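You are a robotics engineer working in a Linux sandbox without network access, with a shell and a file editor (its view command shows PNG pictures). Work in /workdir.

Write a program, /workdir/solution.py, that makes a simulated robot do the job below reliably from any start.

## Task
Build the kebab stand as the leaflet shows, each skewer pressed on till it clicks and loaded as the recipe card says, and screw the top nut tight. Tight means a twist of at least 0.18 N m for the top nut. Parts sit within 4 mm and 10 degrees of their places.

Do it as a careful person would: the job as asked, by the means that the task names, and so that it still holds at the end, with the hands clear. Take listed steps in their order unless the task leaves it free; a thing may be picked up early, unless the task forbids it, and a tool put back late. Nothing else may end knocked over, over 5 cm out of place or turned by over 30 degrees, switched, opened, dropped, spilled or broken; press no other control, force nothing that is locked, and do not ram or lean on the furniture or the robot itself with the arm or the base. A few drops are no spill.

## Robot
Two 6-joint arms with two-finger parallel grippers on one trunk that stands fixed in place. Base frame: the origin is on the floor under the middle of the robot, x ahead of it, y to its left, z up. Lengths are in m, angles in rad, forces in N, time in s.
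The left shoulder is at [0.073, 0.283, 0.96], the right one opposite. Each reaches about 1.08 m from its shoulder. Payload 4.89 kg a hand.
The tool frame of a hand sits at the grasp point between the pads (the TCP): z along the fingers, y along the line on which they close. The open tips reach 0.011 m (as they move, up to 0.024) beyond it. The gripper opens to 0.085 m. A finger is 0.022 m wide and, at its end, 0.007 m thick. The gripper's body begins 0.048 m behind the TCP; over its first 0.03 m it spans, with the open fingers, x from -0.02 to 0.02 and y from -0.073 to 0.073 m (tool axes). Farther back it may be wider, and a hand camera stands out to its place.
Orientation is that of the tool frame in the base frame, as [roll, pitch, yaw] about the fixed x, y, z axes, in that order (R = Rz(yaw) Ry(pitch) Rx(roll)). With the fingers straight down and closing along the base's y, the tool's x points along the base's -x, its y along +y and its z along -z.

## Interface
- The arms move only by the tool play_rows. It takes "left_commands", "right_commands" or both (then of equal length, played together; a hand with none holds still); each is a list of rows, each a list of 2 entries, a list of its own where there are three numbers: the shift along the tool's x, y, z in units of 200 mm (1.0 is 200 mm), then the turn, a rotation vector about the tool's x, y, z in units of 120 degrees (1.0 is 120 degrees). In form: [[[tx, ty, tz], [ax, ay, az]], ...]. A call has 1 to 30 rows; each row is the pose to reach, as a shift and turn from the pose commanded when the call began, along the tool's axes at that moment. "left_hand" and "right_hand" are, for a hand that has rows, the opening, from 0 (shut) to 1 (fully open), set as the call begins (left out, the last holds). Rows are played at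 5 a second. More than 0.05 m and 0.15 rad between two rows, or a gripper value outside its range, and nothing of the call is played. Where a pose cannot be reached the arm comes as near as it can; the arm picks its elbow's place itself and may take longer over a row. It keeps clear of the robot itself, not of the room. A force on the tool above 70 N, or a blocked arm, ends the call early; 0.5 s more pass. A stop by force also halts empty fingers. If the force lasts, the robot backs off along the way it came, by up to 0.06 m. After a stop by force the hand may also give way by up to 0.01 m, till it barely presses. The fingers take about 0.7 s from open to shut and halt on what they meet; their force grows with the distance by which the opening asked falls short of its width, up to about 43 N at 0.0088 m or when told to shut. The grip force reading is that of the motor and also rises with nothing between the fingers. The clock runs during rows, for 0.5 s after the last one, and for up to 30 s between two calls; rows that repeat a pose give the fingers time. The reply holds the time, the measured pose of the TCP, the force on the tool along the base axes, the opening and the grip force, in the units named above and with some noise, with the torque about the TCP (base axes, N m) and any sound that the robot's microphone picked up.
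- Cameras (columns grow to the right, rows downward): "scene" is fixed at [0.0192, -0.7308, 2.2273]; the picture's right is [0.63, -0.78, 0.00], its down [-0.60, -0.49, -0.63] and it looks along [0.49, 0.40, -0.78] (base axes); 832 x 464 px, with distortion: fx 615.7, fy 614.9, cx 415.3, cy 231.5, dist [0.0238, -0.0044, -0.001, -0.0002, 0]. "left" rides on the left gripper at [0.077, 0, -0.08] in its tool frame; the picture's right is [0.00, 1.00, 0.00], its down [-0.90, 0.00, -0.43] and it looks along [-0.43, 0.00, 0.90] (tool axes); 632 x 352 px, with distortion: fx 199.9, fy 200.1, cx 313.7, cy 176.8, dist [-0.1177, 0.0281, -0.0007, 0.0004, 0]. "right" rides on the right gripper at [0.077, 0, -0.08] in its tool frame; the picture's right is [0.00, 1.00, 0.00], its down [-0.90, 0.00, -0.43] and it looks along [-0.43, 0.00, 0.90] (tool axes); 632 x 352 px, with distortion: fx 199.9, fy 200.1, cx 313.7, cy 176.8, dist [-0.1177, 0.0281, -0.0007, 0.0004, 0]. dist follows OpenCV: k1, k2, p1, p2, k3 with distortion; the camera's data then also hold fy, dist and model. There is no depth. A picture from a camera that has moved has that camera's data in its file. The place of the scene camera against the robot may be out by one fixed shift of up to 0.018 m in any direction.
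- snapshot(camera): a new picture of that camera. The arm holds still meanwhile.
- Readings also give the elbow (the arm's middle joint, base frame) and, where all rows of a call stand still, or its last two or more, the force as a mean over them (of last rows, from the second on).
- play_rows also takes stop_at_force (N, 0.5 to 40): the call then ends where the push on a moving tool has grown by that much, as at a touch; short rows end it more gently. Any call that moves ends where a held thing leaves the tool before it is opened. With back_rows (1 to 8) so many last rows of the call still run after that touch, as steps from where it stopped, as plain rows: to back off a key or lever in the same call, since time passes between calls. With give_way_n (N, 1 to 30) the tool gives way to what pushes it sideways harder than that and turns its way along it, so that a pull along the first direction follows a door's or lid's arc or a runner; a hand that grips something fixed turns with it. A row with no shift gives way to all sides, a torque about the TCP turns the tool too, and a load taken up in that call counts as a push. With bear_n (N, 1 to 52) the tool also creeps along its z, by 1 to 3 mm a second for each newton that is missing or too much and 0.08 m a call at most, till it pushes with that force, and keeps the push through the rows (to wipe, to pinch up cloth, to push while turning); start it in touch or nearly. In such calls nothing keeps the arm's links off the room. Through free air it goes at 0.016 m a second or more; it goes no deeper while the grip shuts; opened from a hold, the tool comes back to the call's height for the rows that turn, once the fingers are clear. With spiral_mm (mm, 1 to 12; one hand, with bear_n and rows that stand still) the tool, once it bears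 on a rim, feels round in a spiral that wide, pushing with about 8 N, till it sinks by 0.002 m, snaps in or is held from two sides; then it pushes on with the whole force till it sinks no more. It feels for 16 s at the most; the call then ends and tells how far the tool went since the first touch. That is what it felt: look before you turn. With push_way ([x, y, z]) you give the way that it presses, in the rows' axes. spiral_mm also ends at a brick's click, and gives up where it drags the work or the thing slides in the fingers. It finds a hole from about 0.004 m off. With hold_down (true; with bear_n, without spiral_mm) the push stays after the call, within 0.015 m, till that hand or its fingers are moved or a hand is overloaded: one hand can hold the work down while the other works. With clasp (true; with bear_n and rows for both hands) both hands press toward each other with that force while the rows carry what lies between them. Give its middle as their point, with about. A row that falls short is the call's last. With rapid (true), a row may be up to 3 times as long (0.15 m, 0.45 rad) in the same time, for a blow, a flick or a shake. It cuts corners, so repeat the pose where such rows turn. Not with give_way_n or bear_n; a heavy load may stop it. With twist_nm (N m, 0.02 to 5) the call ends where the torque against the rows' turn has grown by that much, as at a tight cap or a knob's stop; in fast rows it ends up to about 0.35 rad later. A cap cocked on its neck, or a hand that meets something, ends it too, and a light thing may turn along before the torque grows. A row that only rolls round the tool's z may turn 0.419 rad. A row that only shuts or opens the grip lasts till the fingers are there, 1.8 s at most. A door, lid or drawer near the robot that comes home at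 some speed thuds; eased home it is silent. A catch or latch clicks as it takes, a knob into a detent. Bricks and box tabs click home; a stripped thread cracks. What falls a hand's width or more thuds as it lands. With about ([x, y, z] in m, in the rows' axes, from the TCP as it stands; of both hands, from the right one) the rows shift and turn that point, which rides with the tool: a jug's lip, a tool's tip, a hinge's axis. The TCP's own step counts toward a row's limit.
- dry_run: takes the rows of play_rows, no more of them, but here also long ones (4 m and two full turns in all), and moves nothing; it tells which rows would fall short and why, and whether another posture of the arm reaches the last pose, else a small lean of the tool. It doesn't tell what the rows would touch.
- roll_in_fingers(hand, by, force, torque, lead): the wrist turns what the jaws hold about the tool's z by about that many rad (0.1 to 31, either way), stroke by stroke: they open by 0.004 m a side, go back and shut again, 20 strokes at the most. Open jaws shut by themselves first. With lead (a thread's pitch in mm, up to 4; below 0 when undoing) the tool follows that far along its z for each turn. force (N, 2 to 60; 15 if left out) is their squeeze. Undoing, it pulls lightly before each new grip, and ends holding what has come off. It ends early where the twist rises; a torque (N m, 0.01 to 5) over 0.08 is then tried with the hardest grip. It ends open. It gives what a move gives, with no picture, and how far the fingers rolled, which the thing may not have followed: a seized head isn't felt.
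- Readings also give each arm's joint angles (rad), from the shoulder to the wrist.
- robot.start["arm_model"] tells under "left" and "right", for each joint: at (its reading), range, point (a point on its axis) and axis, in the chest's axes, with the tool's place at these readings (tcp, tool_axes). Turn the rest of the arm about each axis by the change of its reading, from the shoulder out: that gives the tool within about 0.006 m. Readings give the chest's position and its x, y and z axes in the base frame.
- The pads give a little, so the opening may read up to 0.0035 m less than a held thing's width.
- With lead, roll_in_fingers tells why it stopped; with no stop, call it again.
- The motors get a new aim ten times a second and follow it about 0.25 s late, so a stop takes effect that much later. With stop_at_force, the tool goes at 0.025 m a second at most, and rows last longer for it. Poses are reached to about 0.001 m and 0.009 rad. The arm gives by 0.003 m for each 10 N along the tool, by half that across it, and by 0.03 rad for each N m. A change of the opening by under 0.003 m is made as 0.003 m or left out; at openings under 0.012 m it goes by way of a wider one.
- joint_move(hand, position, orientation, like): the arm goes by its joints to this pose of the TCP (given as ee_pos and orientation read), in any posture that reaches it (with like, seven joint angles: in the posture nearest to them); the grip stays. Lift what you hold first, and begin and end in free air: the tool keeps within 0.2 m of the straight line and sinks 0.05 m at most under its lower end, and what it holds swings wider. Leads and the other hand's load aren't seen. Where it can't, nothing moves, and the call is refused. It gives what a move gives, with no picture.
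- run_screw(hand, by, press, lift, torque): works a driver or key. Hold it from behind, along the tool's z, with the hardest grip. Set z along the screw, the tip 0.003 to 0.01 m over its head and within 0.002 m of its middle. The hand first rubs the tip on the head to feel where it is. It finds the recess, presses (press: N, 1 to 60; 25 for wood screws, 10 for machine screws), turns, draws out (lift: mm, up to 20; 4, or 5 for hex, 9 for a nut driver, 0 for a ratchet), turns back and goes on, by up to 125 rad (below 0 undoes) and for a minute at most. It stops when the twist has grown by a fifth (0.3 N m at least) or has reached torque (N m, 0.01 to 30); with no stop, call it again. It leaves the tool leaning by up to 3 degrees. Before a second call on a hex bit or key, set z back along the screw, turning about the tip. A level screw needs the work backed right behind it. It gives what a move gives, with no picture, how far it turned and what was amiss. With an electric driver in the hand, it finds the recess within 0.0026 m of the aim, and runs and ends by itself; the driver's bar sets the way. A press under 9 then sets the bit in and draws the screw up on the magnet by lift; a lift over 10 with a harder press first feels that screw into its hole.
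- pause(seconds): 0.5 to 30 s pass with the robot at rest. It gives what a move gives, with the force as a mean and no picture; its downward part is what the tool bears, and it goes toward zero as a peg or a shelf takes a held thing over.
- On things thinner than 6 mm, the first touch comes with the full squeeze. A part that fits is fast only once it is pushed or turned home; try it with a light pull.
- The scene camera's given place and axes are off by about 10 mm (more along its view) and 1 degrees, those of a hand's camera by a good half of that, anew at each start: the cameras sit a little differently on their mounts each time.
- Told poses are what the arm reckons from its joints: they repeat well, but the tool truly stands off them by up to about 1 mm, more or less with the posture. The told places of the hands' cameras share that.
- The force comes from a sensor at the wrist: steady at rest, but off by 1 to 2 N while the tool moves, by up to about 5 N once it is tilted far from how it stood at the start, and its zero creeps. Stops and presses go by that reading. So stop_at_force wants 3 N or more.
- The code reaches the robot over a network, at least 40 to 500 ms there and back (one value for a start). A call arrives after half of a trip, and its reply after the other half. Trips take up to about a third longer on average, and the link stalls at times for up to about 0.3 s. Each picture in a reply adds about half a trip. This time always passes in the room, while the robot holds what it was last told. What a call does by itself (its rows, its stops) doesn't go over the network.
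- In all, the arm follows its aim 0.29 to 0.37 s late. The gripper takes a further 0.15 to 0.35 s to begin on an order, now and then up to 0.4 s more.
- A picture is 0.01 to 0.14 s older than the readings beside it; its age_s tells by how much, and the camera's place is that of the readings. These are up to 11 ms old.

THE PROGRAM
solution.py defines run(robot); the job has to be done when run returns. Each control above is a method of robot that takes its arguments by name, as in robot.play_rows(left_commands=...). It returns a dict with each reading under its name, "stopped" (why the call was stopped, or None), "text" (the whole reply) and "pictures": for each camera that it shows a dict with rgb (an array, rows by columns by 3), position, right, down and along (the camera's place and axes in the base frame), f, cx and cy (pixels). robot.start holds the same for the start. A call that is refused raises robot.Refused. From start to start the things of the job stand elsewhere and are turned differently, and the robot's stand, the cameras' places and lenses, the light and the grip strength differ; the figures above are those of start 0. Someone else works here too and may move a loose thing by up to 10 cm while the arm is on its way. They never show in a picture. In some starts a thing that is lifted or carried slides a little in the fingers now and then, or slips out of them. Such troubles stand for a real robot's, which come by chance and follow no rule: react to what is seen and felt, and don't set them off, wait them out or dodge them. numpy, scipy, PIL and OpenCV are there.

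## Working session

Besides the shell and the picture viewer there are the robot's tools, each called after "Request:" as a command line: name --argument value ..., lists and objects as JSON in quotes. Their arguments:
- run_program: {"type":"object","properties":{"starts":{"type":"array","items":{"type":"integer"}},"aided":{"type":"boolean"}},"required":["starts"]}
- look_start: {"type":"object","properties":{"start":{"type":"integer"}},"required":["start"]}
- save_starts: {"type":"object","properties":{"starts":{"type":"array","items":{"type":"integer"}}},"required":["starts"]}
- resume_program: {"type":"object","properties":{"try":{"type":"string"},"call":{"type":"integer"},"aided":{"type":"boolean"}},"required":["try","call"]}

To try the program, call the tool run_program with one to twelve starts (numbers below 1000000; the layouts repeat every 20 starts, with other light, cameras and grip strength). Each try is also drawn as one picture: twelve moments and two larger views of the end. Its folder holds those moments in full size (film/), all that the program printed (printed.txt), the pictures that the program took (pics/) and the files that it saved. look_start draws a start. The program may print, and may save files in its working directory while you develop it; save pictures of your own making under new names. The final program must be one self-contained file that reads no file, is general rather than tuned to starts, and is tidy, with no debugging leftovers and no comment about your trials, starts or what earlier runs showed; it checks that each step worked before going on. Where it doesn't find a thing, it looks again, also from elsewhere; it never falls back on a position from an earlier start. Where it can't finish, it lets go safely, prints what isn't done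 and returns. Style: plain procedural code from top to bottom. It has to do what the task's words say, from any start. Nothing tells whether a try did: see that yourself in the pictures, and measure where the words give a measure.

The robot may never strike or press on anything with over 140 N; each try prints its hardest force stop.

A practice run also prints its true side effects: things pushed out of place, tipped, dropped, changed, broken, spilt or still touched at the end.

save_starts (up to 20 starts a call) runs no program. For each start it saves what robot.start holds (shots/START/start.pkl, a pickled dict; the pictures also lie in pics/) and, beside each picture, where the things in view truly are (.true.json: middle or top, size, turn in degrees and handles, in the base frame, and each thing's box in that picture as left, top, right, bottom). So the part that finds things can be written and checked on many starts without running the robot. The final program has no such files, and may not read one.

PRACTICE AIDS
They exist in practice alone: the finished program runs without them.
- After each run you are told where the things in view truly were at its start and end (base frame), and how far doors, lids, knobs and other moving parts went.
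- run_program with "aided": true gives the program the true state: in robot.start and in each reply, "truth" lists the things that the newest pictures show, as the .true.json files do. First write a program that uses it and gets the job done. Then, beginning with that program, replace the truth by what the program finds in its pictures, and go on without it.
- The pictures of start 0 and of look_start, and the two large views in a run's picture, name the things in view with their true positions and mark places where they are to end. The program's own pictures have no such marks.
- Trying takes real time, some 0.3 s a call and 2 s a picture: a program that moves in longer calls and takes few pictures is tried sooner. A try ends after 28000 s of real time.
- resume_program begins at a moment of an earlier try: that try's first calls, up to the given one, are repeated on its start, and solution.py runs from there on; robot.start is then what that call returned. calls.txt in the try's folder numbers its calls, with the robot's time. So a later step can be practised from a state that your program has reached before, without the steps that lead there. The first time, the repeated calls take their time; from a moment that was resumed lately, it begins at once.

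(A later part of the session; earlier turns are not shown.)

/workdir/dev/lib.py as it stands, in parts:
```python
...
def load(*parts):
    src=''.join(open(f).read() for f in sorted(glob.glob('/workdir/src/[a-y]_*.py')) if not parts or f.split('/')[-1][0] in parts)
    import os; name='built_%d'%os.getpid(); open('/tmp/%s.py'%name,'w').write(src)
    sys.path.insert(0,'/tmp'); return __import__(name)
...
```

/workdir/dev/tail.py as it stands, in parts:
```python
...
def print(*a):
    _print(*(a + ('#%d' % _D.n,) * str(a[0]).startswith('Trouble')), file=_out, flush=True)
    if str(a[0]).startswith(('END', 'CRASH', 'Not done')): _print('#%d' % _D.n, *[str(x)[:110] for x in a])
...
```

View /tmp/m.png

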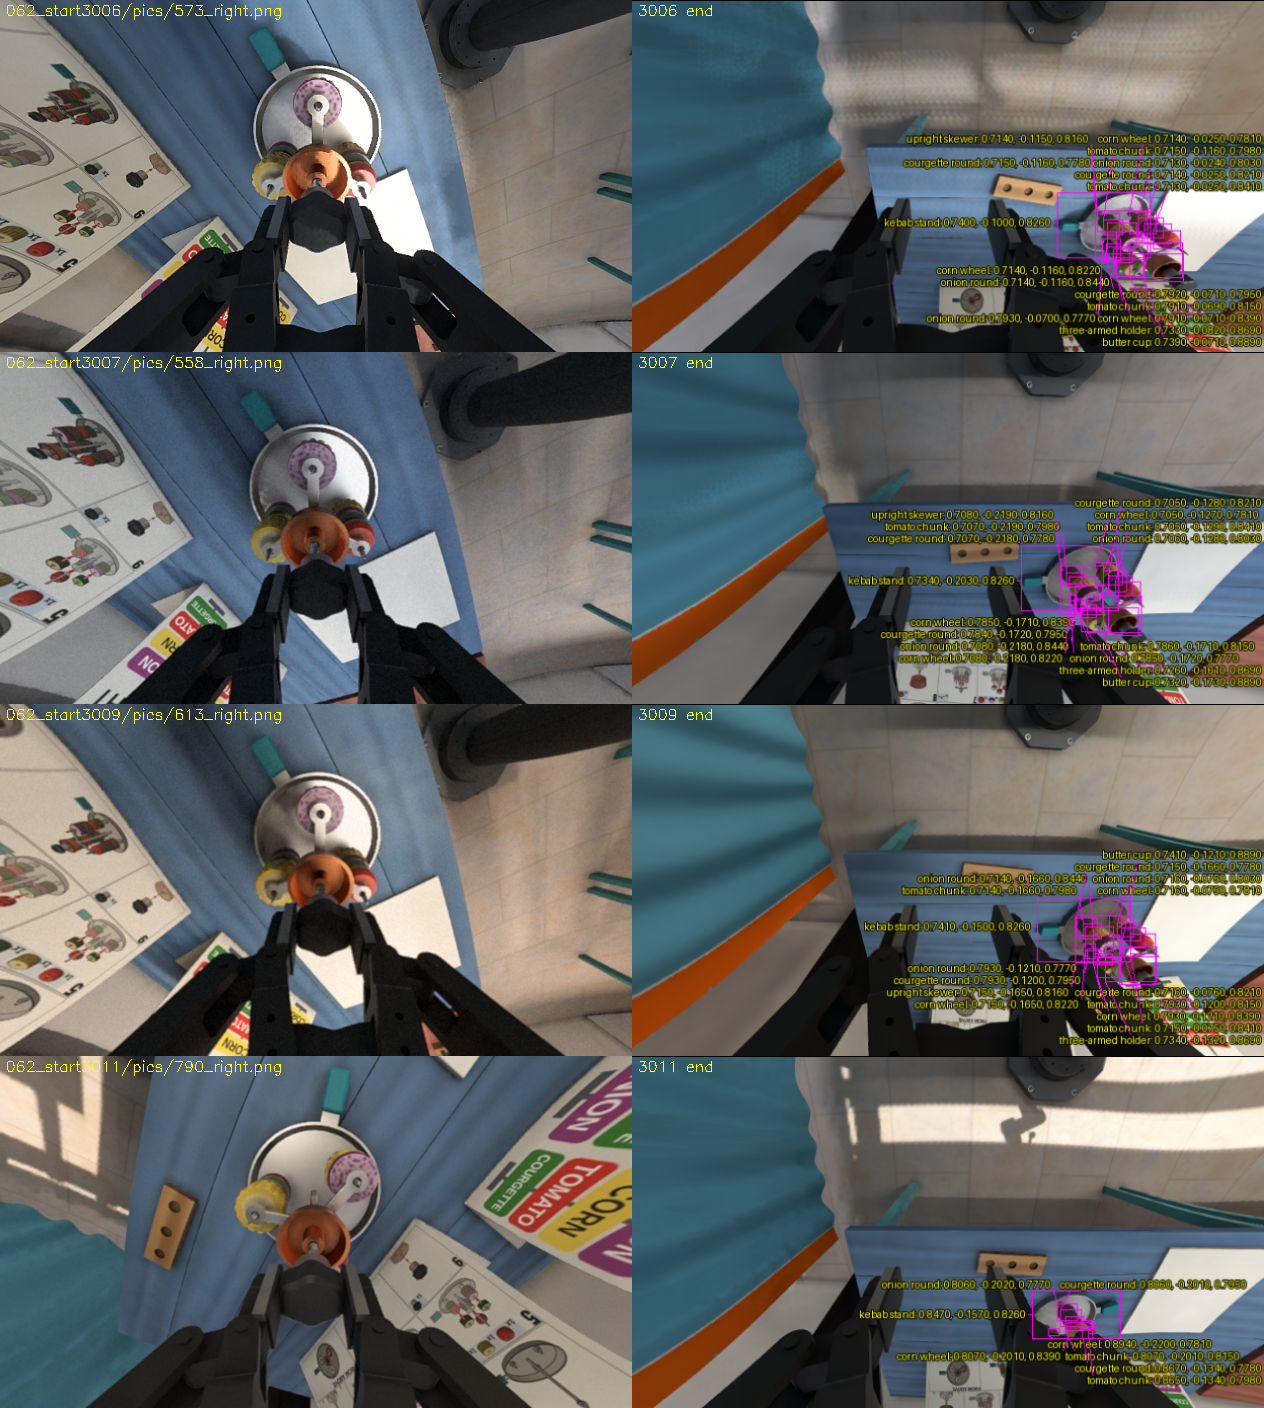

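```bash
cd /workdir; python3 - <<'E'
import cv2,glob,os,json,numpy as np
ims=[]
def put(im,t):
    im=cv2.resize(im,(320,320),interpolation=cv2.INTER_CUBIC); im=(255*(im/255.)**0.7).astype(np.uint8); cv2.putText(im,t,(5,15),0,0.5,(0,255,255),1); ims.append(im)
d='runs/062_start3011'
fs=sorted(glob.glob(d+'/pics/*.png'),key=lambda f:int(os.path.basename(f).split('_')[0]))[-45:]
c=[]
for f in fs:
    p=json.load(open(f[:-3]+'json')); R=np.array([p['right'],p['down'],p['along']]); l=R@(np.array([0.895,-0.22,0.83])-p['position'])
    if l[2]<0.05: continue
    px=cv2.projectPoints(l[None],np.zeros(3),np.zeros(3),np.array([[p['f'],0,p['cx']],[0,p['fy'],p['cy']],[0,0,1]]),np.array(p['dist'],float))[0].ravel()
    if 60<px[0]<570 and 50<px[1]<215 and abs(l[0]/l[2])<1.5: c.append((np.linalg.norm(l),f,px))
for _,f,px in sorted(c,key=lambda x:x[1])[-5:]: put(cv2.getRectSubPix(cv2.imread(f),(110,110),tuple(map(float,px))),'3011 '+os.path.basename(f))
for s,(x,y) in ((3006,(540,275)),(3007,(503,275)),(3009,(517,272))):
    put(cv2.getRectSubPix(cv2.imread('runs/062_start%d/film.png'%s)[621:978,640:],(90,90),(x,y)),'%d end'%s)
while len(ims)%4: ims.append(ims[0]*0)
cv2.imwrite('/tmp/m.png',np.vstack([np.hstack(ims[i:i+4]) for i in range(0,len(ims),4)]))
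E
```

```text
(no output)
```

View /tmp/m.png

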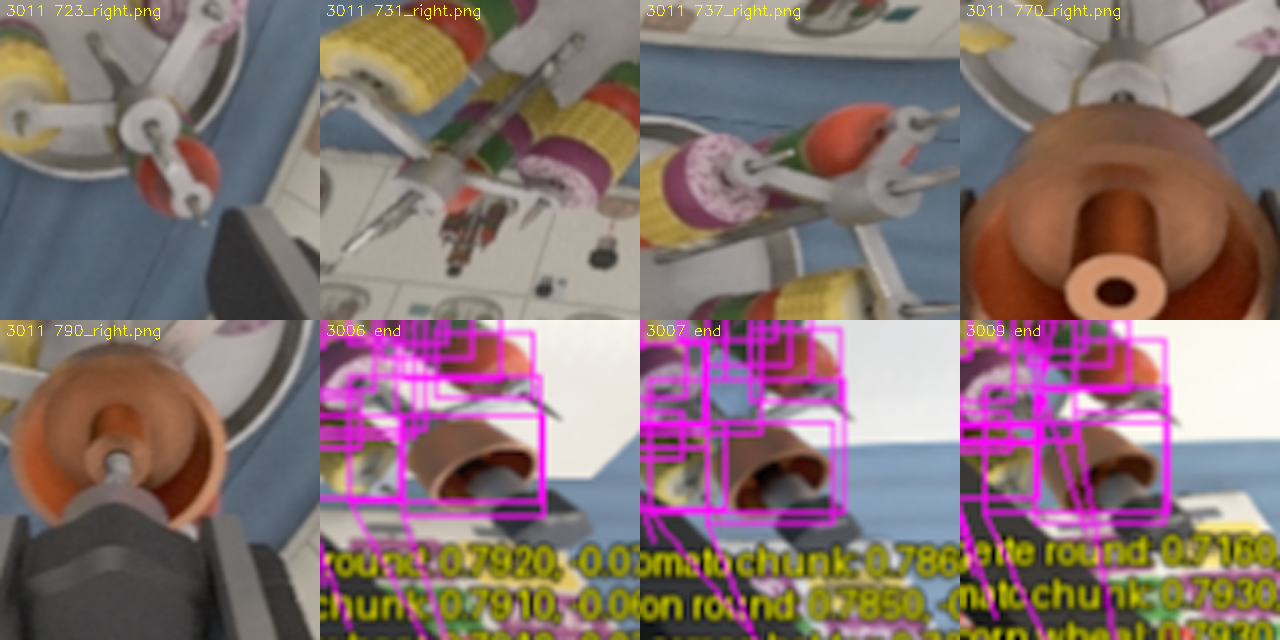

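Request:
run_program --starts '[3012,3013,3014,3015,3016,3017,3018,3019]'

```text
start 3012: the program ran to its end; ended at 1419 s after 603 calls; force stops 0; side effects: none; picture: runs/063_start3012/film.png
truly, at the start (base frame, m): kebab stand middle [0.84, -0.056, 0.826], turned -90.0 degrees; corn wheel middle [0.695, 0.131, 0.761], turned -44.0 degrees; onion round middle [0.817, 0.441, 0.748], turned 16.0 degrees; courgette round middle [0.663, -0.104, 0.749], turned 138.0 degrees; tomato chunk middle [0.925, 0.143, 0.759], turned 75.0 degrees; courgette round middle [0.64, 0.236, 0.757], turned 99.0 degrees; tomato chunk middle [0.982, -0.002, 0.751], turned -90.0 degrees; corn wheel middle [0.714, 0.342, 0.761], turned 91.0 degrees; onion round middle [0.735, 0.225, 0.756], turned -125.0 degrees; onion round middle [0.644, 0.375, 0.756], turned -125.0 degrees; courgette round middle [0.752, 0.461, 0.749], turned -90.0 degrees; tomato chunk middle [0.915, 0.229, 0.759], turned 38.0 degrees; corn wheel middle [0.682, 0.045, 0.753], turned -44.0 degrees; three-armed holder middle [0.709, -0.493, 0.749], turned 126.0 degrees; butter cup middle [0.837, -0.42, 0.751], turned 55.0 degrees; upright skewer middle [0.645, -0.203, 0.811], turned -90.0 degrees
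truly, at the end (base frame, m): kebab stand middle [0.84, -0.057, 0.826], turned -91.0 degrees; corn wheel middle [0.891, -0.029, 0.839], turned -45.0 degrees; onion round middle [0.814, -0.073, 0.844], turned 16.0 degrees; courgette round middle [0.814, -0.073, 0.778], turned 137.0 degrees; tomato chunk middle [0.815, 0.018, 0.841], turned 73.0 degrees; courgette round middle [0.816, 0.018, 0.821], turned 97.0 degrees; tomato chunk middle [0.894, -0.029, 0.815], turned -89.0 degrees; corn wheel middle [0.815, 0.018, 0.781], turned 88.0 degrees; onion round middle [0.891, -0.028, 0.777], turned -130.0 degrees; onion round middle [0.815, 0.018, 0.803], turned -126.0 degrees; courgette round middle [0.891, -0.028, 0.795], turned -94.0 degrees; tomato chunk middle [0.814, -0.072, 0.798], turned 38.0 degrees; corn wheel middle [0.813, -0.073, 0.822], turned -45.0 degrees; three-armed holder middle [0.834, -0.039, 0.869], turned 149.0 degrees; butter cup middle [0.84, -0.028, 0.889], turned 53.0 degrees; upright skewer middle [0.813, -0.072, 0.816], turned -91.0 degrees

start 3013: the program ran to its end; ended at 1755 s after 852 calls; force stops 0; side effects: none; picture: runs/063_start3013/film.png
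truly, at the start (base frame, m): kebab stand middle [0.872, -0.156, 0.826], turned 177.0 degrees; corn wheel middle [0.698, 0.113, 0.761], turned -18.0 degrees; onion round middle [0.683, -0.045, 0.748], turned 6.0 degrees; courgette round middle [0.691, -0.197, 0.749], turned -139.0 degrees; tomato chunk middle [0.995, 0.006, 0.756], turned 5.0 degrees; courgette round middle [0.972, 0.251, 0.757], turned -171.0 degrees; tomato chunk middle [0.704, 0.33, 0.751], turned 29.0 degrees; corn wheel middle [0.899, 0.354, 0.753], turned 112.0 degrees; onion round middle [0.798, 0.141, 0.756], turned 4.0 degrees; onion round middle [0.818, 0.235, 0.756], turned 65.0 degrees; courgette round middle [0.904, 0.243, 0.757], turned -120.0 degrees; tomato chunk middle [0.804, 0.054, 0.759], turned 42.0 degrees; corn wheel middle [0.697, 0.227, 0.761], turned 177.0 degrees; three-armed holder middle [0.982, -0.363, 0.749], turned 93.0 degrees; butter cup middle [0.847, -0.466, 0.751], turned 11.0 degrees; upright skewer middle [0.756, -0.384, 0.811], turned -91.0 degrees
truly, at the end (base frame, m): kebab stand middle [0.872, -0.154, 0.826], turned 175.0 degrees; corn wheel middle [0.949, -0.135, 0.781], turned -19.0 degrees; onion round middle [0.896, -0.208, 0.777], turned 5.0 degrees; courgette round middle [0.858, -0.126, 0.778], turned -143.0 degrees; tomato chunk middle [0.947, -0.135, 0.841], turned 7.0 degrees; courgette round middle [0.948, -0.135, 0.821], turned 167.0 degrees; tomato chunk middle [0.896, -0.209, 0.815], turned 69.0 degrees; corn wheel middle [0.895, -0.209, 0.839], turned 117.0 degrees; onion round middle [0.948, -0.135, 0.803], turned 4.0 degrees; onion round middle [0.859, -0.126, 0.844], turned 61.0 degrees; courgette round middle [0.896, -0.207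, 0.795], turned -124.0 degrees; tomato chunk middle [0.859, -0.125, 0.798], turned 39.0 degrees; corn wheel middle [0.858, -0.127, 0.822], turned 175.0 degrees; three-armed holder middle [0.89, -0.149, 0.869], turned 55.0 degrees; butter cup middle [0.901, -0.157, 0.889], turned 9.0 degrees; upright skewer middle [0.859, -0.127, 0.816], turned -93.0 degrees
Trouble: the courgette slipped out of the right hand.
Trouble: the tomato has shifted in the left hand.
Trouble: the corn slipped out of the right hand.

start 3014: the program ran to its end; ended at 1313 s after 620 calls; force stops 0; side effects: none; picture: runs/063_start3014/film.png
truly, at the start (base frame, m): kebab stand middle [0.74, 0.0, 0.826], turned -90.0 degrees; corn wheel middle [0.768, 0.538, 0.753], turned -94.0 degrees; onion round middle [0.603, 0.224, 0.756], turned -103.0 degrees; courgette round middle [0.684, 0.19, 0.757], turned -135.0 degrees; tomato chunk middle [0.652, 0.306, 0.759], turned -138.0 degrees; courgette round middle [0.91, 0.226, 0.754], turned -146.0 degrees; tomato chunk middle [0.602, 0.095, 0.751], turned -50.0 degrees; corn wheel middle [0.604, -0.042, 0.753], turned -94.0 degrees; onion round middle [0.896, 0.083, 0.748], turned 116.0 degrees; onion round middle [0.82, 0.43, 0.756], turned 94.0 degrees; courgette round middle [0.822, 0.354, 0.757], turned -154.0 degrees; tomato chunk middle [0.917, 0.453, 0.751], turned -81.0 degrees; corn wheel middle [0.585, 0.424, 0.76], turned -21.0 degrees; three-armed holder middle [0.755, -0.202, 0.749], turned -178.0 degrees; butter cup middle [0.867, -0.205, 0.751], turned -91.0 degrees; upright skewer middle [0.613, -0.194, 0.811], turned -89.0 degrees
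truly, at the end (base frame, m): kebab stand middle [0.779, 0.037, 0.826], turned -90.0 degrees; corn wheel middle [0.754, 0.112, 0.781], turned -92.0 degrees; onion round middle [0.754, 0.113, 0.803], turned -104.0 degrees; courgette round middle [0.832, 0.066, 0.795], turned -134.0 degrees; tomato chunk middle [0.831, 0.067, 0.815], turned -136.0 degrees; courgette round middle [0.754, 0.112, 0.821], turned -147.0 degrees; tomato chunk middle [0.754, 0.112, 0.841], turned -49.0 degrees; corn wheel middle [0.753, 0.022, 0.822], turned -96.0 degrees; onion round middle [0.754, 0.022, 0.844], turned 116.0 degrees; onion round middle [0.831, 0.066, 0.777], turned 92.0 degrees; courgette round middle [0.754, 0.021, 0.778], turned -154.0 degrees; tomato chunk middle [0.752, 0.022, 0.798], turned -65.0 degrees; corn wheel middle [0.832, 0.066, 0.839], turned -17.0 degrees; three-armed holder middle [0.774, 0.055, 0.869], turned 150.0 degrees; butter cup middle [0.78, 0.066, 0.889], turned -93.0 degrees; upright skewer middle [0.832, 0.066, 0.816], turned -101.0 degrees

start 3015: the program ran to its end; ended at 1743 s after 721 calls; force stops 0; side effects: none; picture: runs/063_start3015/film.png
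truly, at the start (base frame, m): kebab stand middle [0.891, -0.166, 0.826], turned 171.0 degrees; corn wheel middle [0.705, 0.331, 0.753], turned 130.0 degrees; onion round middle [0.81, -0.009, 0.748], turned -54.0 degrees; courgette round middle [0.949, 0.06, 0.757], turned -48.0 degrees; tomato chunk middle [0.878, 0.349, 0.751], turned 91.0 degrees; courgette round middle [0.89, -0.013, 0.749], turned 97.0 degrees; tomato chunk middle [0.685, 0.251, 0.757], turned 15.0 degrees; corn wheel middle [0.705, -0.078, 0.753], turned -41.0 degrees; onion round middle [0.715, 0.016, 0.753], turned -50.0 degrees; onion round middle [0.793, 0.34, 0.748], turned 76.0 degrees; courgette round middle [1.041, 0.265, 0.749], turned -96.0 degrees; tomato chunk middle [1.055, 0.342, 0.751], turned 151.0 degrees; corn wheel middle [0.868, 0.279, 0.761], turned 85.0 degrees; three-armed holder middle [0.864, -0.397, 0.749], turned 116.0 degrees; butter cup middle [0.836, -0.52, 0.751], turned 46.0 degrees; upright skewer middle [0.714, -0.308, 0.811], turned -95.0 degrees
truly, at the end (base frame, m): kebab stand middle [0.892, -0.166, 0.826], turned 171.0 degrees; corn wheel middle [0.881, -0.137, 0.822], turned 132.0 degrees; onion round middle [0.913, -0.222, 0.777], turned -52.0 degrees; courgette round middle [0.913, -0.222, 0.795], turned 20.0 degrees; tomato chunk middle [0.88, -0.137, 0.798], turned 89.0 degrees; courgette round middle [0.88, -0.138, 0.778], turned 99.0 degrees; tomato chunk middle [0.913, -0.221, 0.815], turned 10.0 degrees; corn wheel middle [0.969, -0.151, 0.781], turned -44.0 degrees; onion round middle [0.881, -0.137, 0.844], turned -56.0 degrees; onion round middle [0.968, -0.151, 0.803], turned 76.0 degrees; courgette round middle [0.969, -0.151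, 0.821], turned -97.0 degrees; tomato chunk middle [0.969, -0.151, 0.841], turned 131.0 degrees; corn wheel middle [0.913, -0.222, 0.839], turned 85.0 degrees; three-armed holder middle [0.91, -0.162, 0.869], turned 51.0 degrees; butter cup middle [0.92, -0.17, 0.889], turned 42.0 degrees; top nut middle [0.921, -0.17, 0.915], turned 55.0 degrees

start 3016: the program ran to its end; ended at 1478 s after 659 calls; force stops 0; side effects: none; picture: runs/063_start3016/film.png
truly, at the start (base frame, m): kebab stand middle [0.84, 0.0, 0.826], turned -90.0 degrees; corn wheel middle [0.705, 0.185, 0.761], turned -168.0 degrees; onion round middle [0.952, 0.221, 0.756], turned -178.0 degrees; courgette round middle [0.973, -0.079, 0.749], turned -82.0 degrees; tomato chunk middle [0.986, 0.15, 0.751], turned 57.0 degrees; courgette round middle [0.853, 0.489, 0.749], turned 85.0 degrees; tomato chunk middle [0.856, 0.279, 0.759], turned -17.0 degrees; corn wheel middle [0.757, 0.379, 0.761], turned -54.0 degrees; onion round middle [1.04, 0.482, 0.748], turned 85.0 degrees; onion round middle [0.853, 0.365, 0.756], turned 26.0 degrees; courgette round middle [0.728, 0.51, 0.749], turned -64.0 degrees; tomato chunk middle [0.963, 0.373, 0.759], turned 25.0 degrees; corn wheel middle [0.699, 0.043, 0.753], turned -82.0 degrees; three-armed holder middle [0.897, -0.205, 0.749], turned 112.0 degrees; butter cup middle [0.841, -0.43, 0.751], turned 36.0 degrees; upright skewer middle [0.699, -0.168, 0.811], turned -80.0 degrees
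truly, at the end (base frame, m): kebab stand middle [0.839, 0.0, 0.826], turned -90.0 degrees; corn wheel middle [0.812, -0.014, 0.822], turned -167.0 degrees; onion round middle [0.814, 0.076, 0.803], turned 179.0 degrees; courgette round middle [0.813, 0.075, 0.821], turned -111.0 degrees; tomato chunk middle [0.813, 0.074, 0.841], turned 36.0 degrees; courgette round middle [0.89, 0.03, 0.795], turned 84.0 degrees; tomato chunk middle [0.891, 0.029, 0.815], turned -15.0 degrees; corn wheel middle [0.813, 0.076, 0.781], turned -52.0 degrees; onion round middle [0.813, -0.016, 0.844], turned 84.0 degrees; onion round middle [0.891, 0.029, 0.777], turned 29.0 degrees; courgette round middle [0.812, -0.015, 0.778], turned -64.0 degrees; tomato chunk middle [0.812, -0.014, 0.798], turned 24.0 degrees; corn wheel middle [0.891, 0.029, 0.839], turned -82.0 degrees; three-armed holder middle [0.833, 0.019, 0.869], turned 149.0 degrees; butter cup middle [0.839, 0.029, 0.889], turned 35.0 degrees; upright skewer middle [0.813, 0.075, 0.816], turned -80.0 degrees

start 3017: the program ran to its end; ended at 1424 s after 677 calls; force stops 0; side effects: none; picture: runs/063_start3017/film.png
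truly, at the start (base frame, m): kebab stand middle [0.86, -0.05, 0.826], turned -87.0 degrees; corn wheel middle [0.713, 0.044, 0.753], turned 94.0 degrees; onion round middle [0.792, 0.118, 0.753], turned -90.0 degrees; courgette round middle [0.851, 0.424, 0.749], turned 29.0 degrees; tomato chunk middle [1.002, 0.191, 0.756], turned 86.0 degrees; courgette round middle [0.997, 0.056, 0.749], turned 168.0 degrees; tomato chunk middle [0.955, 0.328, 0.759], turned -92.0 degrees; corn wheel middle [0.722, 0.307, 0.761], turned 21.0 degrees; onion round middle [0.8, 0.342, 0.756], turned 89.0 degrees; onion round middle [0.892, 0.259, 0.756], turned -31.0 degrees; courgette round middle [0.685, 0.173, 0.756], turned 85.0 degrees; tomato chunk middle [0.978, 0.42, 0.751], turned 60.0 degrees; corn wheel middle [0.758, 0.454, 0.753], turned 118.0 degrees; three-armed holder middle [0.906, -0.274, 0.749], turned -88.0 degrees; butter cup middle [0.908, -0.476, 0.751], turned 68.0 degrees; upright skewer middle [0.743, -0.228, 0.811], turned -96.0 degrees
truly, at the end (base frame, m): kebab stand middle [0.86, -0.049, 0.826], turned -87.0 degrees; corn wheel middle [0.834, -0.065, 0.822], turned 94.0 degrees; onion round middle [0.835, -0.066, 0.844], turned -91.0 degrees; courgette round middle [0.835, -0.066, 0.778], turned 35.0 degrees; tomato chunk middle [0.83, 0.024, 0.841], turned -13.0 degrees; courgette round middle [0.831, 0.024, 0.821], turned 152.0 degrees; tomato chunk middle [0.91, -0.016, 0.815], turned -90.0 degrees; corn wheel middle [0.912, -0.016, 0.839], turned 23.0 degrees; onion round middle [0.911, -0.017, 0.777], turned 94.0 degrees; onion round middle [0.831, 0.024, 0.803], turned -29.0 degrees; courgette round middle [0.912, -0.017, 0.795],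 turned 79.0 degrees; tomato chunk middle [0.833, -0.065, 0.798], turned 50.0 degrees; corn wheel middle [0.831, 0.025, 0.781], turned 117.0 degrees; three-armed holder middle [0.872, -0.019, 0.869], turned -88.0 degrees; butter cup middle [0.858, -0.02, 0.889], turned 69.0 degrees; upright skewer middle [0.834, -0.065, 0.816], turned -95.0 degrees
Trouble: the fingers met something on their way to the onion.

start 3018: the program ran to its end; ended at 1590 s after 720 calls; force stops 0; side effects: none; picture: runs/063_start3018/film.png
truly, at the start (base frame, m): kebab stand middle [0.84, -0.15, 0.826], turned -90.0 degrees; corn wheel middle [0.988, -0.046, 0.753], turned -152.0 degrees; onion round middle [0.696, -0.075, 0.748], turned 165.0 degrees; courgette round middle [1.013, -0.177, 0.749], turned 110.0 degrees; tomato chunk middle [0.908, 0.071, 0.759], turned 137.0 degrees; courgette round middle [1.02, 0.296, 0.749], turned 9.0 degrees; tomato chunk middle [1.019, 0.044, 0.751], turned -6.0 degrees; corn wheel middle [0.728, 0.162, 0.761], turned -43.0 degrees; onion round middle [0.711, 0.36, 0.748], turned 102.0 degrees; onion round middle [0.794, 0.333, 0.748], turned -126.0 degrees; courgette round middle [0.887, 0.344, 0.749], turned -16.0 degrees; tomato chunk middle [0.839, 0.086, 0.759], turned 138.0 degrees; corn wheel middle [0.685, 0.25, 0.76], turned 20.0 degrees; three-armed holder middle [0.951, -0.382, 0.749], turned -114.0 degrees; butter cup middle [0.832, -0.437, 0.751], turned -28.0 degrees; upright skewer middle [0.701, -0.346, 0.811], turned -94.0 degrees
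truly, at the end (base frame, m): kebab stand middle [0.84, -0.15, 0.826], turned -91.0 degrees; corn wheel middle [0.893, -0.122, 0.839], turned -152.0 degrees; onion round middle [0.893, -0.122, 0.777], turned 167.0 degrees; courgette round middle [0.814, -0.166, 0.778], turned 110.0 degrees; tomato chunk middle [0.892, -0.12, 0.815], turned 137.0 degrees; courgette round middle [0.814, -0.074, 0.821], turned -39.0 degrees; tomato chunk middle [0.815, -0.075, 0.841], turned -37.0 degrees; corn wheel middle [0.815, -0.076, 0.781], turned -47.0 degrees; onion round middle [0.815, -0.075, 0.803], turned 102.0 degrees; onion round middle [0.813, -0.166, 0.844], turned -146.0 degrees; courgette round middle [0.893, -0.122, 0.795], turned -13.0 degrees; tomato chunk middle [0.815, -0.164, 0.798], turned 142.0 degrees; corn wheel middle [0.815, -0.166, 0.822], turned 21.0 degrees; three-armed holder middle [0.854, -0.121, 0.869], turned -91.0 degrees; butter cup middle [0.84, -0.121, 0.889], turned -29.0 degrees; upright skewer middle [0.814, -0.165, 0.816], turned -94.0 degrees
Trouble: the tomato is no longer where it was.

start 3019: the program ran to its end; ended at 1571 s after 750 calls; force stops 0; side effects: none; picture: runs/063_start3019/film.png
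truly, at the start (base frame, m): kebab stand middle [0.809, -0.016, 0.826], turned -88.0 degrees; corn wheel middle [0.721, 0.18, 0.761], turned -64.0 degrees; onion round middle [0.668, -0.005, 0.748], turned 167.0 degrees; courgette round middle [0.637, 0.368, 0.757], turned -44.0 degrees; tomato chunk middle [0.966, 0.189, 0.751], turned 22.0 degrees; courgette round middle [0.855, 0.264, 0.757], turned -137.0 degrees; tomato chunk middle [0.96, 0.027, 0.751], turned 86.0 degrees; corn wheel middle [0.661, 0.276, 0.761], turned -73.0 degrees; onion round middle [0.738, 0.371, 0.756], turned -1.0 degrees; onion round middle [0.816, 0.337, 0.756], turned 27.0 degrees; courgette round middle [0.943, 0.443, 0.749], turned 88.0 degrees; tomato chunk middle [0.934, 0.274, 0.759], turned 86.0 degrees; corn wheel middle [0.769, 0.493, 0.753], turned -41.0 degrees; three-armed holder middle [0.831, -0.251, 0.749], turned -156.0 degrees; butter cup middle [0.857, -0.434, 0.751], turned 101.0 degrees; upright skewer middle [0.678, -0.209, 0.811], turned -72.0 degrees
truly, at the end (base frame, m): kebab stand middle [0.808, -0.017, 0.826], turned -89.0 degrees; corn wheel middle [0.859, 0.013, 0.839], turned -64.0 degrees; onion round middle [0.783, -0.032, 0.844], turned 61.0 degrees; courgette round middle [0.78, 0.057, 0.821], turned -46.0 degrees; tomato chunk middle [0.78, 0.057, 0.841], turned -19.0 degrees; courgette round middle [0.859, 0.014, 0.795], turned -137.0 degrees; tomato chunk middle [0.859, 0.015, 0.815], turned 61.0 degrees; corn wheel middle [0.783, -0.034, 0.822], turned -75.0 degrees; onion round middle [0.86, 0.014, 0.777], turned 0.0 degrees; onion round middle [0.781, 0.057, 0.803], turned 27.0 degrees; courgette round middle [0.783, -0.034, 0.778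], turned 87.0 degrees; tomato chunk middle [0.782, -0.034, 0.798], turned 83.0 degrees; corn wheel middle [0.78, 0.057, 0.781], turned -45.0 degrees; three-armed holder middle [0.821, 0.012, 0.869], turned -89.0 degrees; butter cup middle [0.807, 0.012, 0.889], turned 104.0 degrees; upright skewer middle [0.783, -0.033, 0.816], turned -73.0 degrees
Trouble: the right camera sees too little of the food to be calibrated.
Trouble: the onion slipped out of the left hand.
```

```bash
cd /workdir && md5sum solution.py dev/solution_062.py && wc -l solution.py && cat dev/ends.py && python3 dev/ends.py 063 && ls
```

```text
d707444bd48560b213c9b22f651bfd9a  solution.py
d707444bd48560b213c9b22f651bfd9a  dev/solution_062.py
1858 solution.py
import cv2,glob,numpy as np,sys
ims=[]
for d in sorted(glob.glob('/workdir/runs/%s_*'%sys.argv[1])):
    fs=sorted(glob.glob(d+'/film/*.png'))
    a=cv2.imread(fs[-1])
    big=cv2.imread(d+'/film.png')[621:978,:640]
    m=(big[...,0]>220)&(big[...,2]>220)&(big[...,1]<60)
    ys,xs=np.nonzero(m)
    if len(xs)==0: cx,cy=a.shape[1]//2,a.shape[0]//2
    else: cx,cy=int(np.median(xs)*a.shape[1]/640),int(np.median(ys)*a.shape[0]/357)
    p=cv2.copyMakeBorder(a,60,60,60,60,0)[cy:cy+110,cx+5:cx+115]
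    c=cv2.resize(p,(360,360),interpolation=cv2.INTER_CUBIC); cv2.putText(c,d[-4:],(5,15),0,0.6,(0,255,255),1); ims.append(c)
while len(ims)%4: ims.append(ims[0]*0)
cv2.imwrite('/tmp/m.png',np.vstack([np.hstack(ims[i:i+4]) for i in range(0,len(ims),4)]))
build.sh
dev
pics
runs
shots
solution.py
src
src_020
start0
```

View /tmp/m.png

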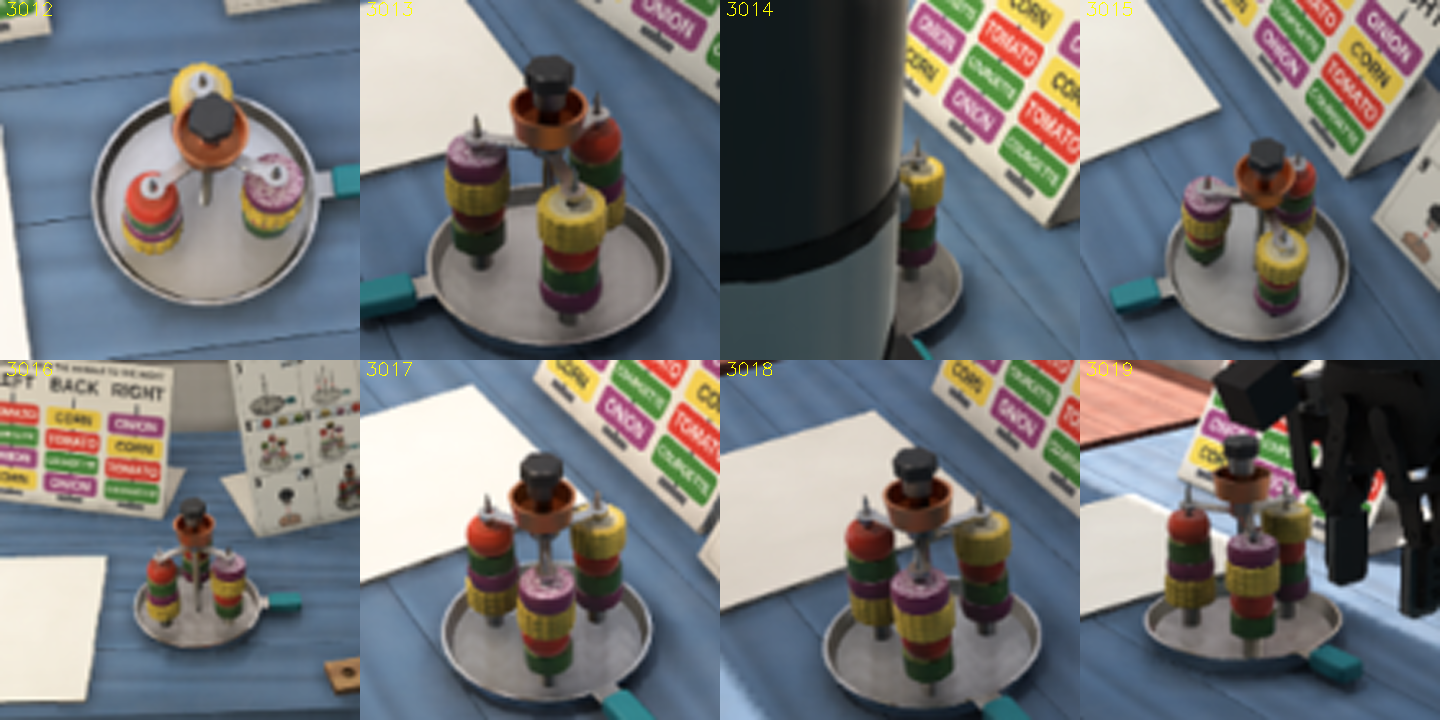

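```bash
cd /workdir && for d in runs/062_* runs/063_*; do echo "=== $d"; cat $d/printed.txt | cut -c1-200 | head -20; done; ls runs/063_*3014*
```

```text
=== runs/062_start3000
Trouble: the courgette is no longer where it was.
=== runs/062_start3001
Trouble: the corn is no longer where it was.
=== runs/062_start3002
Trouble: the courgette is no longer where it was.
=== runs/062_start3003
Trouble: the skewer has slid down in the fingers.
Trouble: the tomato is no longer where it was.
Trouble: the cup slipped out of the right hand.
Trouble: the cup slipped out of the right hand.
=== runs/062_start3004
=== runs/062_start3005
=== runs/062_start3006
=== runs/062_start3007
=== runs/062_start3008
=== runs/062_start3009
=== runs/062_start3010
=== runs/062_start3011
Trouble: the cup slipped out of the right hand.
=== runs/063_start3012
=== runs/063_start3013
Trouble: the courgette slipped out of the right hand.
Trouble: the tomato has shifted in the left hand.
Trouble: the corn slipped out of the right hand.
=== runs/063_start3014
=== runs/063_start3015
=== runs/063_start3016
=== runs/063_start3017
Trouble: the fingers met something on their way to the onion.
=== runs/063_start3018
Trouble: the tomato is no longer where it was.
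=== runs/063_start3019
Trouble: the right camera sees too little of the food to be calibrated.
Trouble: the onion slipped out of the left hand.
calls.txt
film
film.png
pics
printed.txt
solution.py
```

View /workdir/runs/063_start3014/film.png

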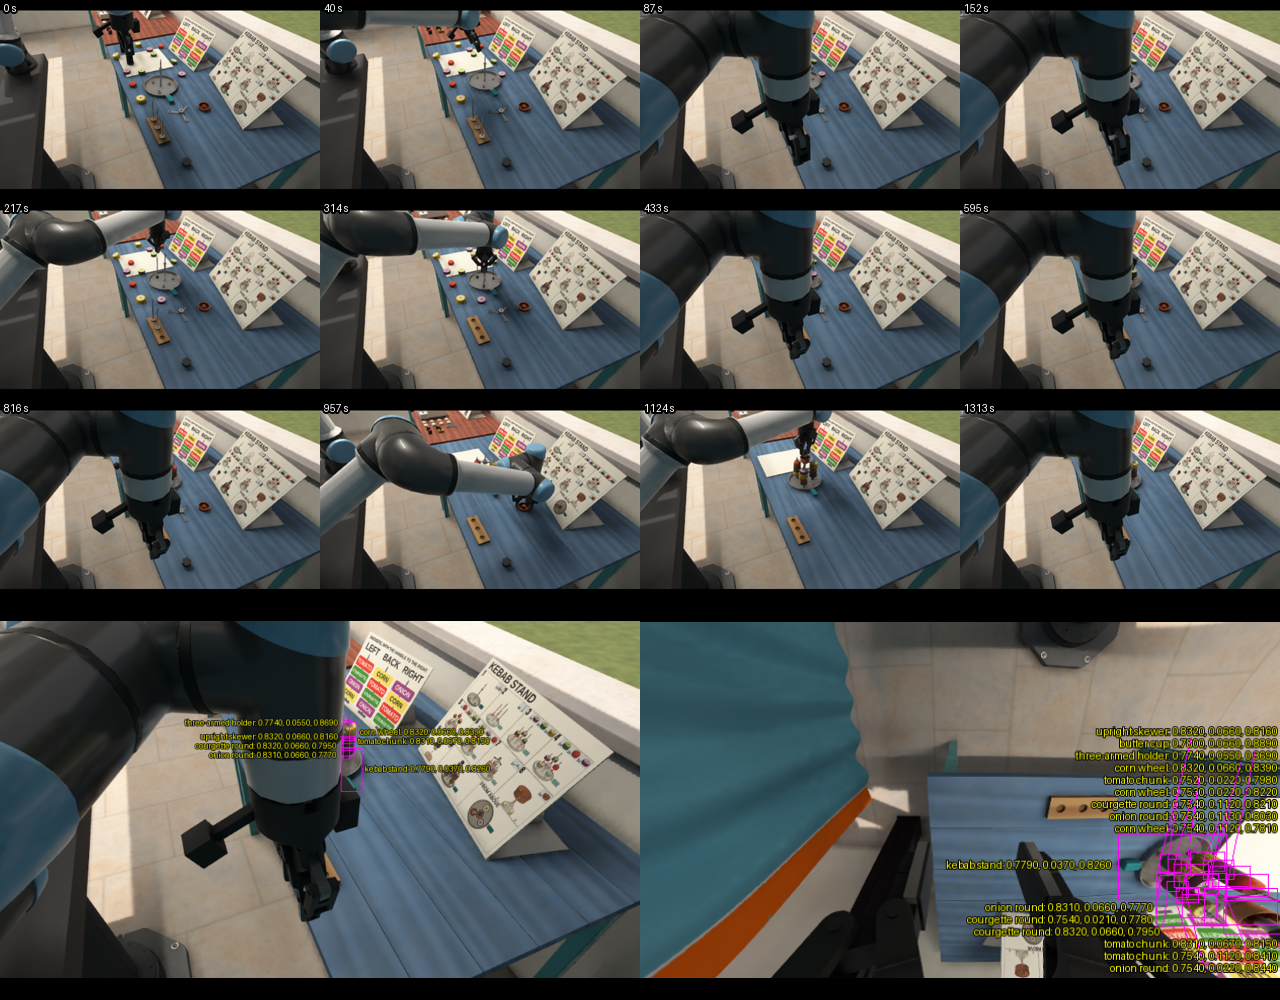

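```bash
cd /workdir/runs/063_start3014 && ls film pics | head -80; ls pics | wc -l; head -40 calls.txt | cut -c1-160; tail -15 calls.txt | cut -c1-220
```

```text
film:
00_0s.png
01_40s.png
02_87s.png
03_152s.png
04_217s.png
05_314s.png
06_433s.png
07_595s.png
08_816s.png
09_957s.png
10_1124s.png
11_1313s.png

pics:
000_left.json
000_left.png
000_right.json
000_right.png
000_scene.json
000_scene.png
006_right.json
006_right.png
009_right.json
009_right.png
012_right.json
012_right.png
014_right.json
014_right.png
017_right.json
017_right.png
020_right.json
020_right.png
022_right.json
022_right.png
025_right.json
025_right.png
027_right.json
027_right.png
030_right.json
030_right.png
032_right.json
032_right.png
039_left.json
039_left.png
041_left.json
041_left.png
044_left.json
044_left.png
047_left.json
047_left.png
049_left.json
049_left.png
052_left.json
052_left.png
054_left.json
054_left.png
058_left.json
058_left.png
063_left.json
063_left.png
069_left.json
069_left.png
088_right.json
088_right.png
094_right.json
094_right.png
096_right.json
096_right.png
101_right.json
101_right.png
126_left.json
126_left.png
131_left.json
131_left.png
134_left.json
134_left.png
137_left.json
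137_left.png
157_right.json
218
1 2.8 s play_rows
2 7.0 s play_rows
3 8.0 s play_rows
4 10.8 s play_rows
5 10.9 s snapshot
6 15.8 s play_rows
7 15.9 s snapshot
8 20.8 s play_rows
9 20.9 s snapshot
10 25.7 s play_rows
11 25.8 s snapshot
12 29.1 s play_rows
13 29.2 s snapshot
14 33.1 s play_rows
15 33.2 s snapshot
16 36.9 s play_rows
17 37.0 s snapshot
18 39.7 s play_rows
19 39.8 s snapshot
20 44.0 s play_rows
21 44.1 s snapshot
22 48.0 s play_rows
23 48.1 s snapshot
24 51.5 s play_rows
25 51.6 s snapshot
26 52.7 s play_rows
27 57.3 s play_rows
28 61.9 s play_rows
29 64.7 s play_rows
30 64.8 s snapshot
31 68.5 s play_rows
32 68.6 s snapshot
33 72.5 s play_rows
34 72.6 s snapshot
35 78.4 s play_rows
36 78.5 s snapshot
37 82.8 s play_rows
38 82.9 s snapshot
39 86.8 s play_rows
40 86.9 s snapshot
606 1272.8 s play_rows
607 1278.1 s play_rows
608 1279.5 s play_rows
609 1284.1 s play_rows
610 1286.3 s play_rows
611 1287.7 s play_rows
612 1289.7 s play_rows
613 1295.6 s play_rows
614 1297.6 s play_rows
615 1300.4 s play_rows
616 1302.4 s play_rows
617 1304.0 s play_rows
618 1305.2 s play_rows
619 1310.9 s play_rows
620 1312.7 s play_rows
```

```bash
cd /workdir/runs/063_start3014 && ls pics/*.png | tail -6 && python3 - <<'E'
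import cv2,glob,numpy as np,json
a=[cv2.resize(cv2.imread('film/'+f),(800,446)) for f in ('00_0s.png','01_40s.png')]
fs=sorted(glob.glob('pics/*.png'))[-4:]
b=[cv2.resize(cv2.imread(f),(800,446)) for f in fs]
cv2.imwrite('/tmp/m.png',np.vstack([np.hstack(a),np.hstack(b[:2]),np.hstack(b[2:])]))
for f in sorted(glob.glob('pics/*.json'))[:14]:
    j=json.load(open(f)); print(f,np.round(j['position'],3),np.round(j['along'],2))
E
grep -n "^def " /workdir/solution.py | head -150; sed -n '/^def run/,$p' /workdir/solution.py
```

```text
pics/530_right.png
pics/541_right.png
pics/547_right.png
pics/551_right.png
pics/561_right.png
pics/569_right.png
pics/000_left.json [0.575 0.383 1.066] [ 0.43  0.   -0.9 ]
pics/000_right.json [ 0.474 -0.105  1.124] [ 0.43  0.   -0.9 ]
pics/000_scene.json [ 0.415 -0.742  1.398] [ 0.29  0.7  -0.65]
pics/006_right.json [ 0.604 -0.519  1.111] [ 0.43  0.   -0.9 ]
pics/009_right.json [ 0.794 -0.575  1.102] [ 0.03  0.43 -0.9 ]
pics/012_right.json [ 0.702 -0.319  1.081] [ 0.43  0.   -0.9 ]
pics/014_right.json [ 0.816 -0.144  1.09 ] [ 0.03 -0.43 -0.9 ]
pics/017_right.json [0.744 0.084 1.07 ] [-0.11 -0.32 -0.94]
pics/020_right.json [0.673 0.08  1.082] [ 0.27 -0.33 -0.9 ]
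pics/022_right.json [ 0.616 -0.118  1.104] [ 0.52  0.   -0.86]
pics/025_right.json [0.621 0.052 1.03 ] [ 0.71 -0.   -0.7 ]
pics/027_right.json [ 0.69  -0.021  1.061] [ 0.16  0.4  -0.9 ]
pics/030_right.json [ 0.779 -0.005  1.069] [-0.21  0.27 -0.94]
pics/032_right.json [0.808 0.044 1.088] [ 0.06 -0.01 -1.  ]
57:def wrap(angle, period=2 * np.pi):
61:def heading(angle):
66:def frame(position, yaw=0.0):
73:def yaw_of(pose):
77:def lean_of(pose):
81:def apply(pose, points):
85:def tool_frames(poses):
98:def finger_reach(width):
102:def gripper_boxes(width):
119:def make_view(hand, picture, tool, width):
150:def camera(view, mount=None):
156:def project(view, points, mount=None):
170:def sample(image, pixels):
176:def ground_grid(step, height, area=WORK_AREA):
181:def in_hues(hsv, first, last, least_saturation):
185:def colour_classes(rgb):
207:def colour_maps(views, height, area=WORK_AREA):
223:def mean_under(image, stencil, reach):
230:def ring_mean(image, inner, outer):
234:def bar_mean(image, yaws, start, end, half_width):
243:def likeness(kind, maps):
270:def candidates(kind, maps, count, allowed=True):
283:def food_candidates(maps, most, allowed):
294:def board_distance(points):
300:def floor_under(points):
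306:def find_table(maps, things=()):
323:def table_margin(points):
329:def sign_margin(points):
334:def on_table(points):
340:def find_hole(view, guess, reach):
363:def peak_offset(before, peak, after):
367:def hole_errors(views, tops, reach):
383:def calibrate(hand, views):
408:def food_pose(kind, place, views):
428:def nearest_level(height):
447:def circle(radius, height, weights, count, depth=0.0, centre=(0, 0, 0)):
453:def straight(start, end, weights, count, depth=0.0):
459:def edge_rows(points, normals, depth, weights):
465:def turned_copies(rows, count):
473:def outline(kind):
501:def visible_edges(rows, pose, view, blockers):
519:def edge_strength(rows, view, pixels, across):
526:def search_pose(rows, pose, views, blockers, shifts, yaws=(0.0,)):
541:def fit_pose(rows, pose, views, blockers, freedoms):
573:def measure(kind, pose, views, reach, yaws=(0.0,), blockers=NO_BALLS):
583:def shows(view, kind, pose, blockers):
597:def read_recipe(view):
634:def row_of_balls(start, end, radius):
639:def ring_of_balls(ring, height, radius):
644:def balls_of(kind, pose):
665:def sign_balls():
675:def obstacles(without=None):
680:def arm_layout(hand, poses):
705:def clearance(hand, poses, width, balls, load=NO_BALLS, overreach=0.0):
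732:def between(start, end, step=0.009):
737:def way_length(start, end):
742:def plan_way(hand, start, goal, width, load):
792:def grip_poses(kind, places, yaws, tilt):
802:def way_down_costs(hand, kind, poses, balls, least=0.002):
809:def pick_options(hand, thing, tilt, balls):
823:def place_options(hand, kind, goal, yaws, tilt, balls):
838:def plan_carry(thing, goal, hands=SIDE):
864:def stack(peg):
870:def stand_goal(kind, peg=None):
888:def free_spots(thing):
907:def plan_step(pieces, goal):
933:def unit(vectors):
937:def axis_frame(position, axis):
944:def floor_gap(kind, bases, axes):
952:def apart(points, things, distance):
956:def weighed(views, weights):
962:def mean_over(views, cue, points, *arguments):
974:def bar_cue(view, sight, points, ways, inner, outer):
986:def drum_cue(view, sight, bases, axes, kind):
1007:def rod_search(area, views, others):
1034:def lump_search(kind, area, views, others):
1052:def find_fallen(thing, area, views):
1075:def seen_standing(thing, views):
1093:def fallen_grips(hand, thing, station, balls):
1109:def plan_righting(thing):
1143:def note(reply):
1156:def send(hand, tools, **options):
1168:def wait(hand, rows=3):
1172:def grips(hand, kind):
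1178:def held_pose(hand):
1182:def carries(hand):
1191:def play(hand, tools, **options):
1208:def eased(count):
1214:def move(hand, goal):
1226:def shift(hand, offset):
1238:def rise_to(hand, height):
1246:def lower(hand, depth, step, force=4):
1252:def set_opening(hand, width):
1256:def downward(hand):
1261:def travel(hand, goal):
1271:def look(hand):
1292:def new_thing(kind, pose):
1296:def loose(kind):
1300:def lacking(kind):
1306:def middle_of(thing):
1310:def steep_views(views, place):
1316:def move_stand(pose):
1325:def survey():
1343:def look_round(thing):
1361:def take_stock(views):
1394:def learn_recipe():
1405:def carrying_pose(place, height, yaw, tilt):
1412:def bring_to(hand, place, height):
1421:def note_slide(hand, depth):
1426:def close_softly(hand, kind):
1440:def close_firmly(hand, kind):
1446:def close_on(hand, kind):
1451:def grip(thing, hand, planned, hover=HOVER):
1475:def take(thing, plan):
1493:def set_down(hand, goal):
1506:def put_down(plan):
1514:def fetch(kind, peg=None):
1527:def clear_behind_stand():
1543:def turn_up(thing):
1559:def stand_up(thing, views):
1573:def recover(views):
1596:def check_stand(view):
1609:def bring_over_rod(thing):
1621:def feel_for_hole(thing, goal):
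1636:def thread(thing):
1650:def leave_on_stand(thing):
1656:def fit_skewer(peg):
1664:def press_home(skewer):
1685:def fit_food(kind, peg, layer):
1694:def fit_on_post(kind):
1712:def make_sure_of(thing):
1723:def turned_poses(pose, axis, angles):
1731:def turn_about_nut(hand, angle, row, pitch=0.0, **options):
1738:def press_and_turn(hand, angle, **options):
1745:def screw_tight(nut):
1774:def fit_nut():
1790:def back_off():
1802:def persist(step, *arguments):
1817:def prepare(robot):
1831:def withdraw():
1841:def run(robot):
def run(robot):
    prepare(robot)
    try:
        persist(travel, "right", PARKED["right"])
        persist(survey)
        persist(learn_recipe)
        persist(clear_behind_stand)
        for peg in range(3):
            persist(fit_skewer, peg)
        for layer, peg in itertools.product((1, 2, 3, 4), range(3)):
            persist(fit_food, job.recipe[peg][layer - 1], peg, layer)
        persist(fit_on_post, "holder")
        persist(fit_on_post, "cup")
        persist(fit_nut)
    except Trouble as trouble:
        count = sum(thing.placed and thing is not job.stand for thing in job.things)
        print(f"Not done: {trouble}. {count} of the 18 things are on the stand, and the nut is not tight.")
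    withdraw()
```

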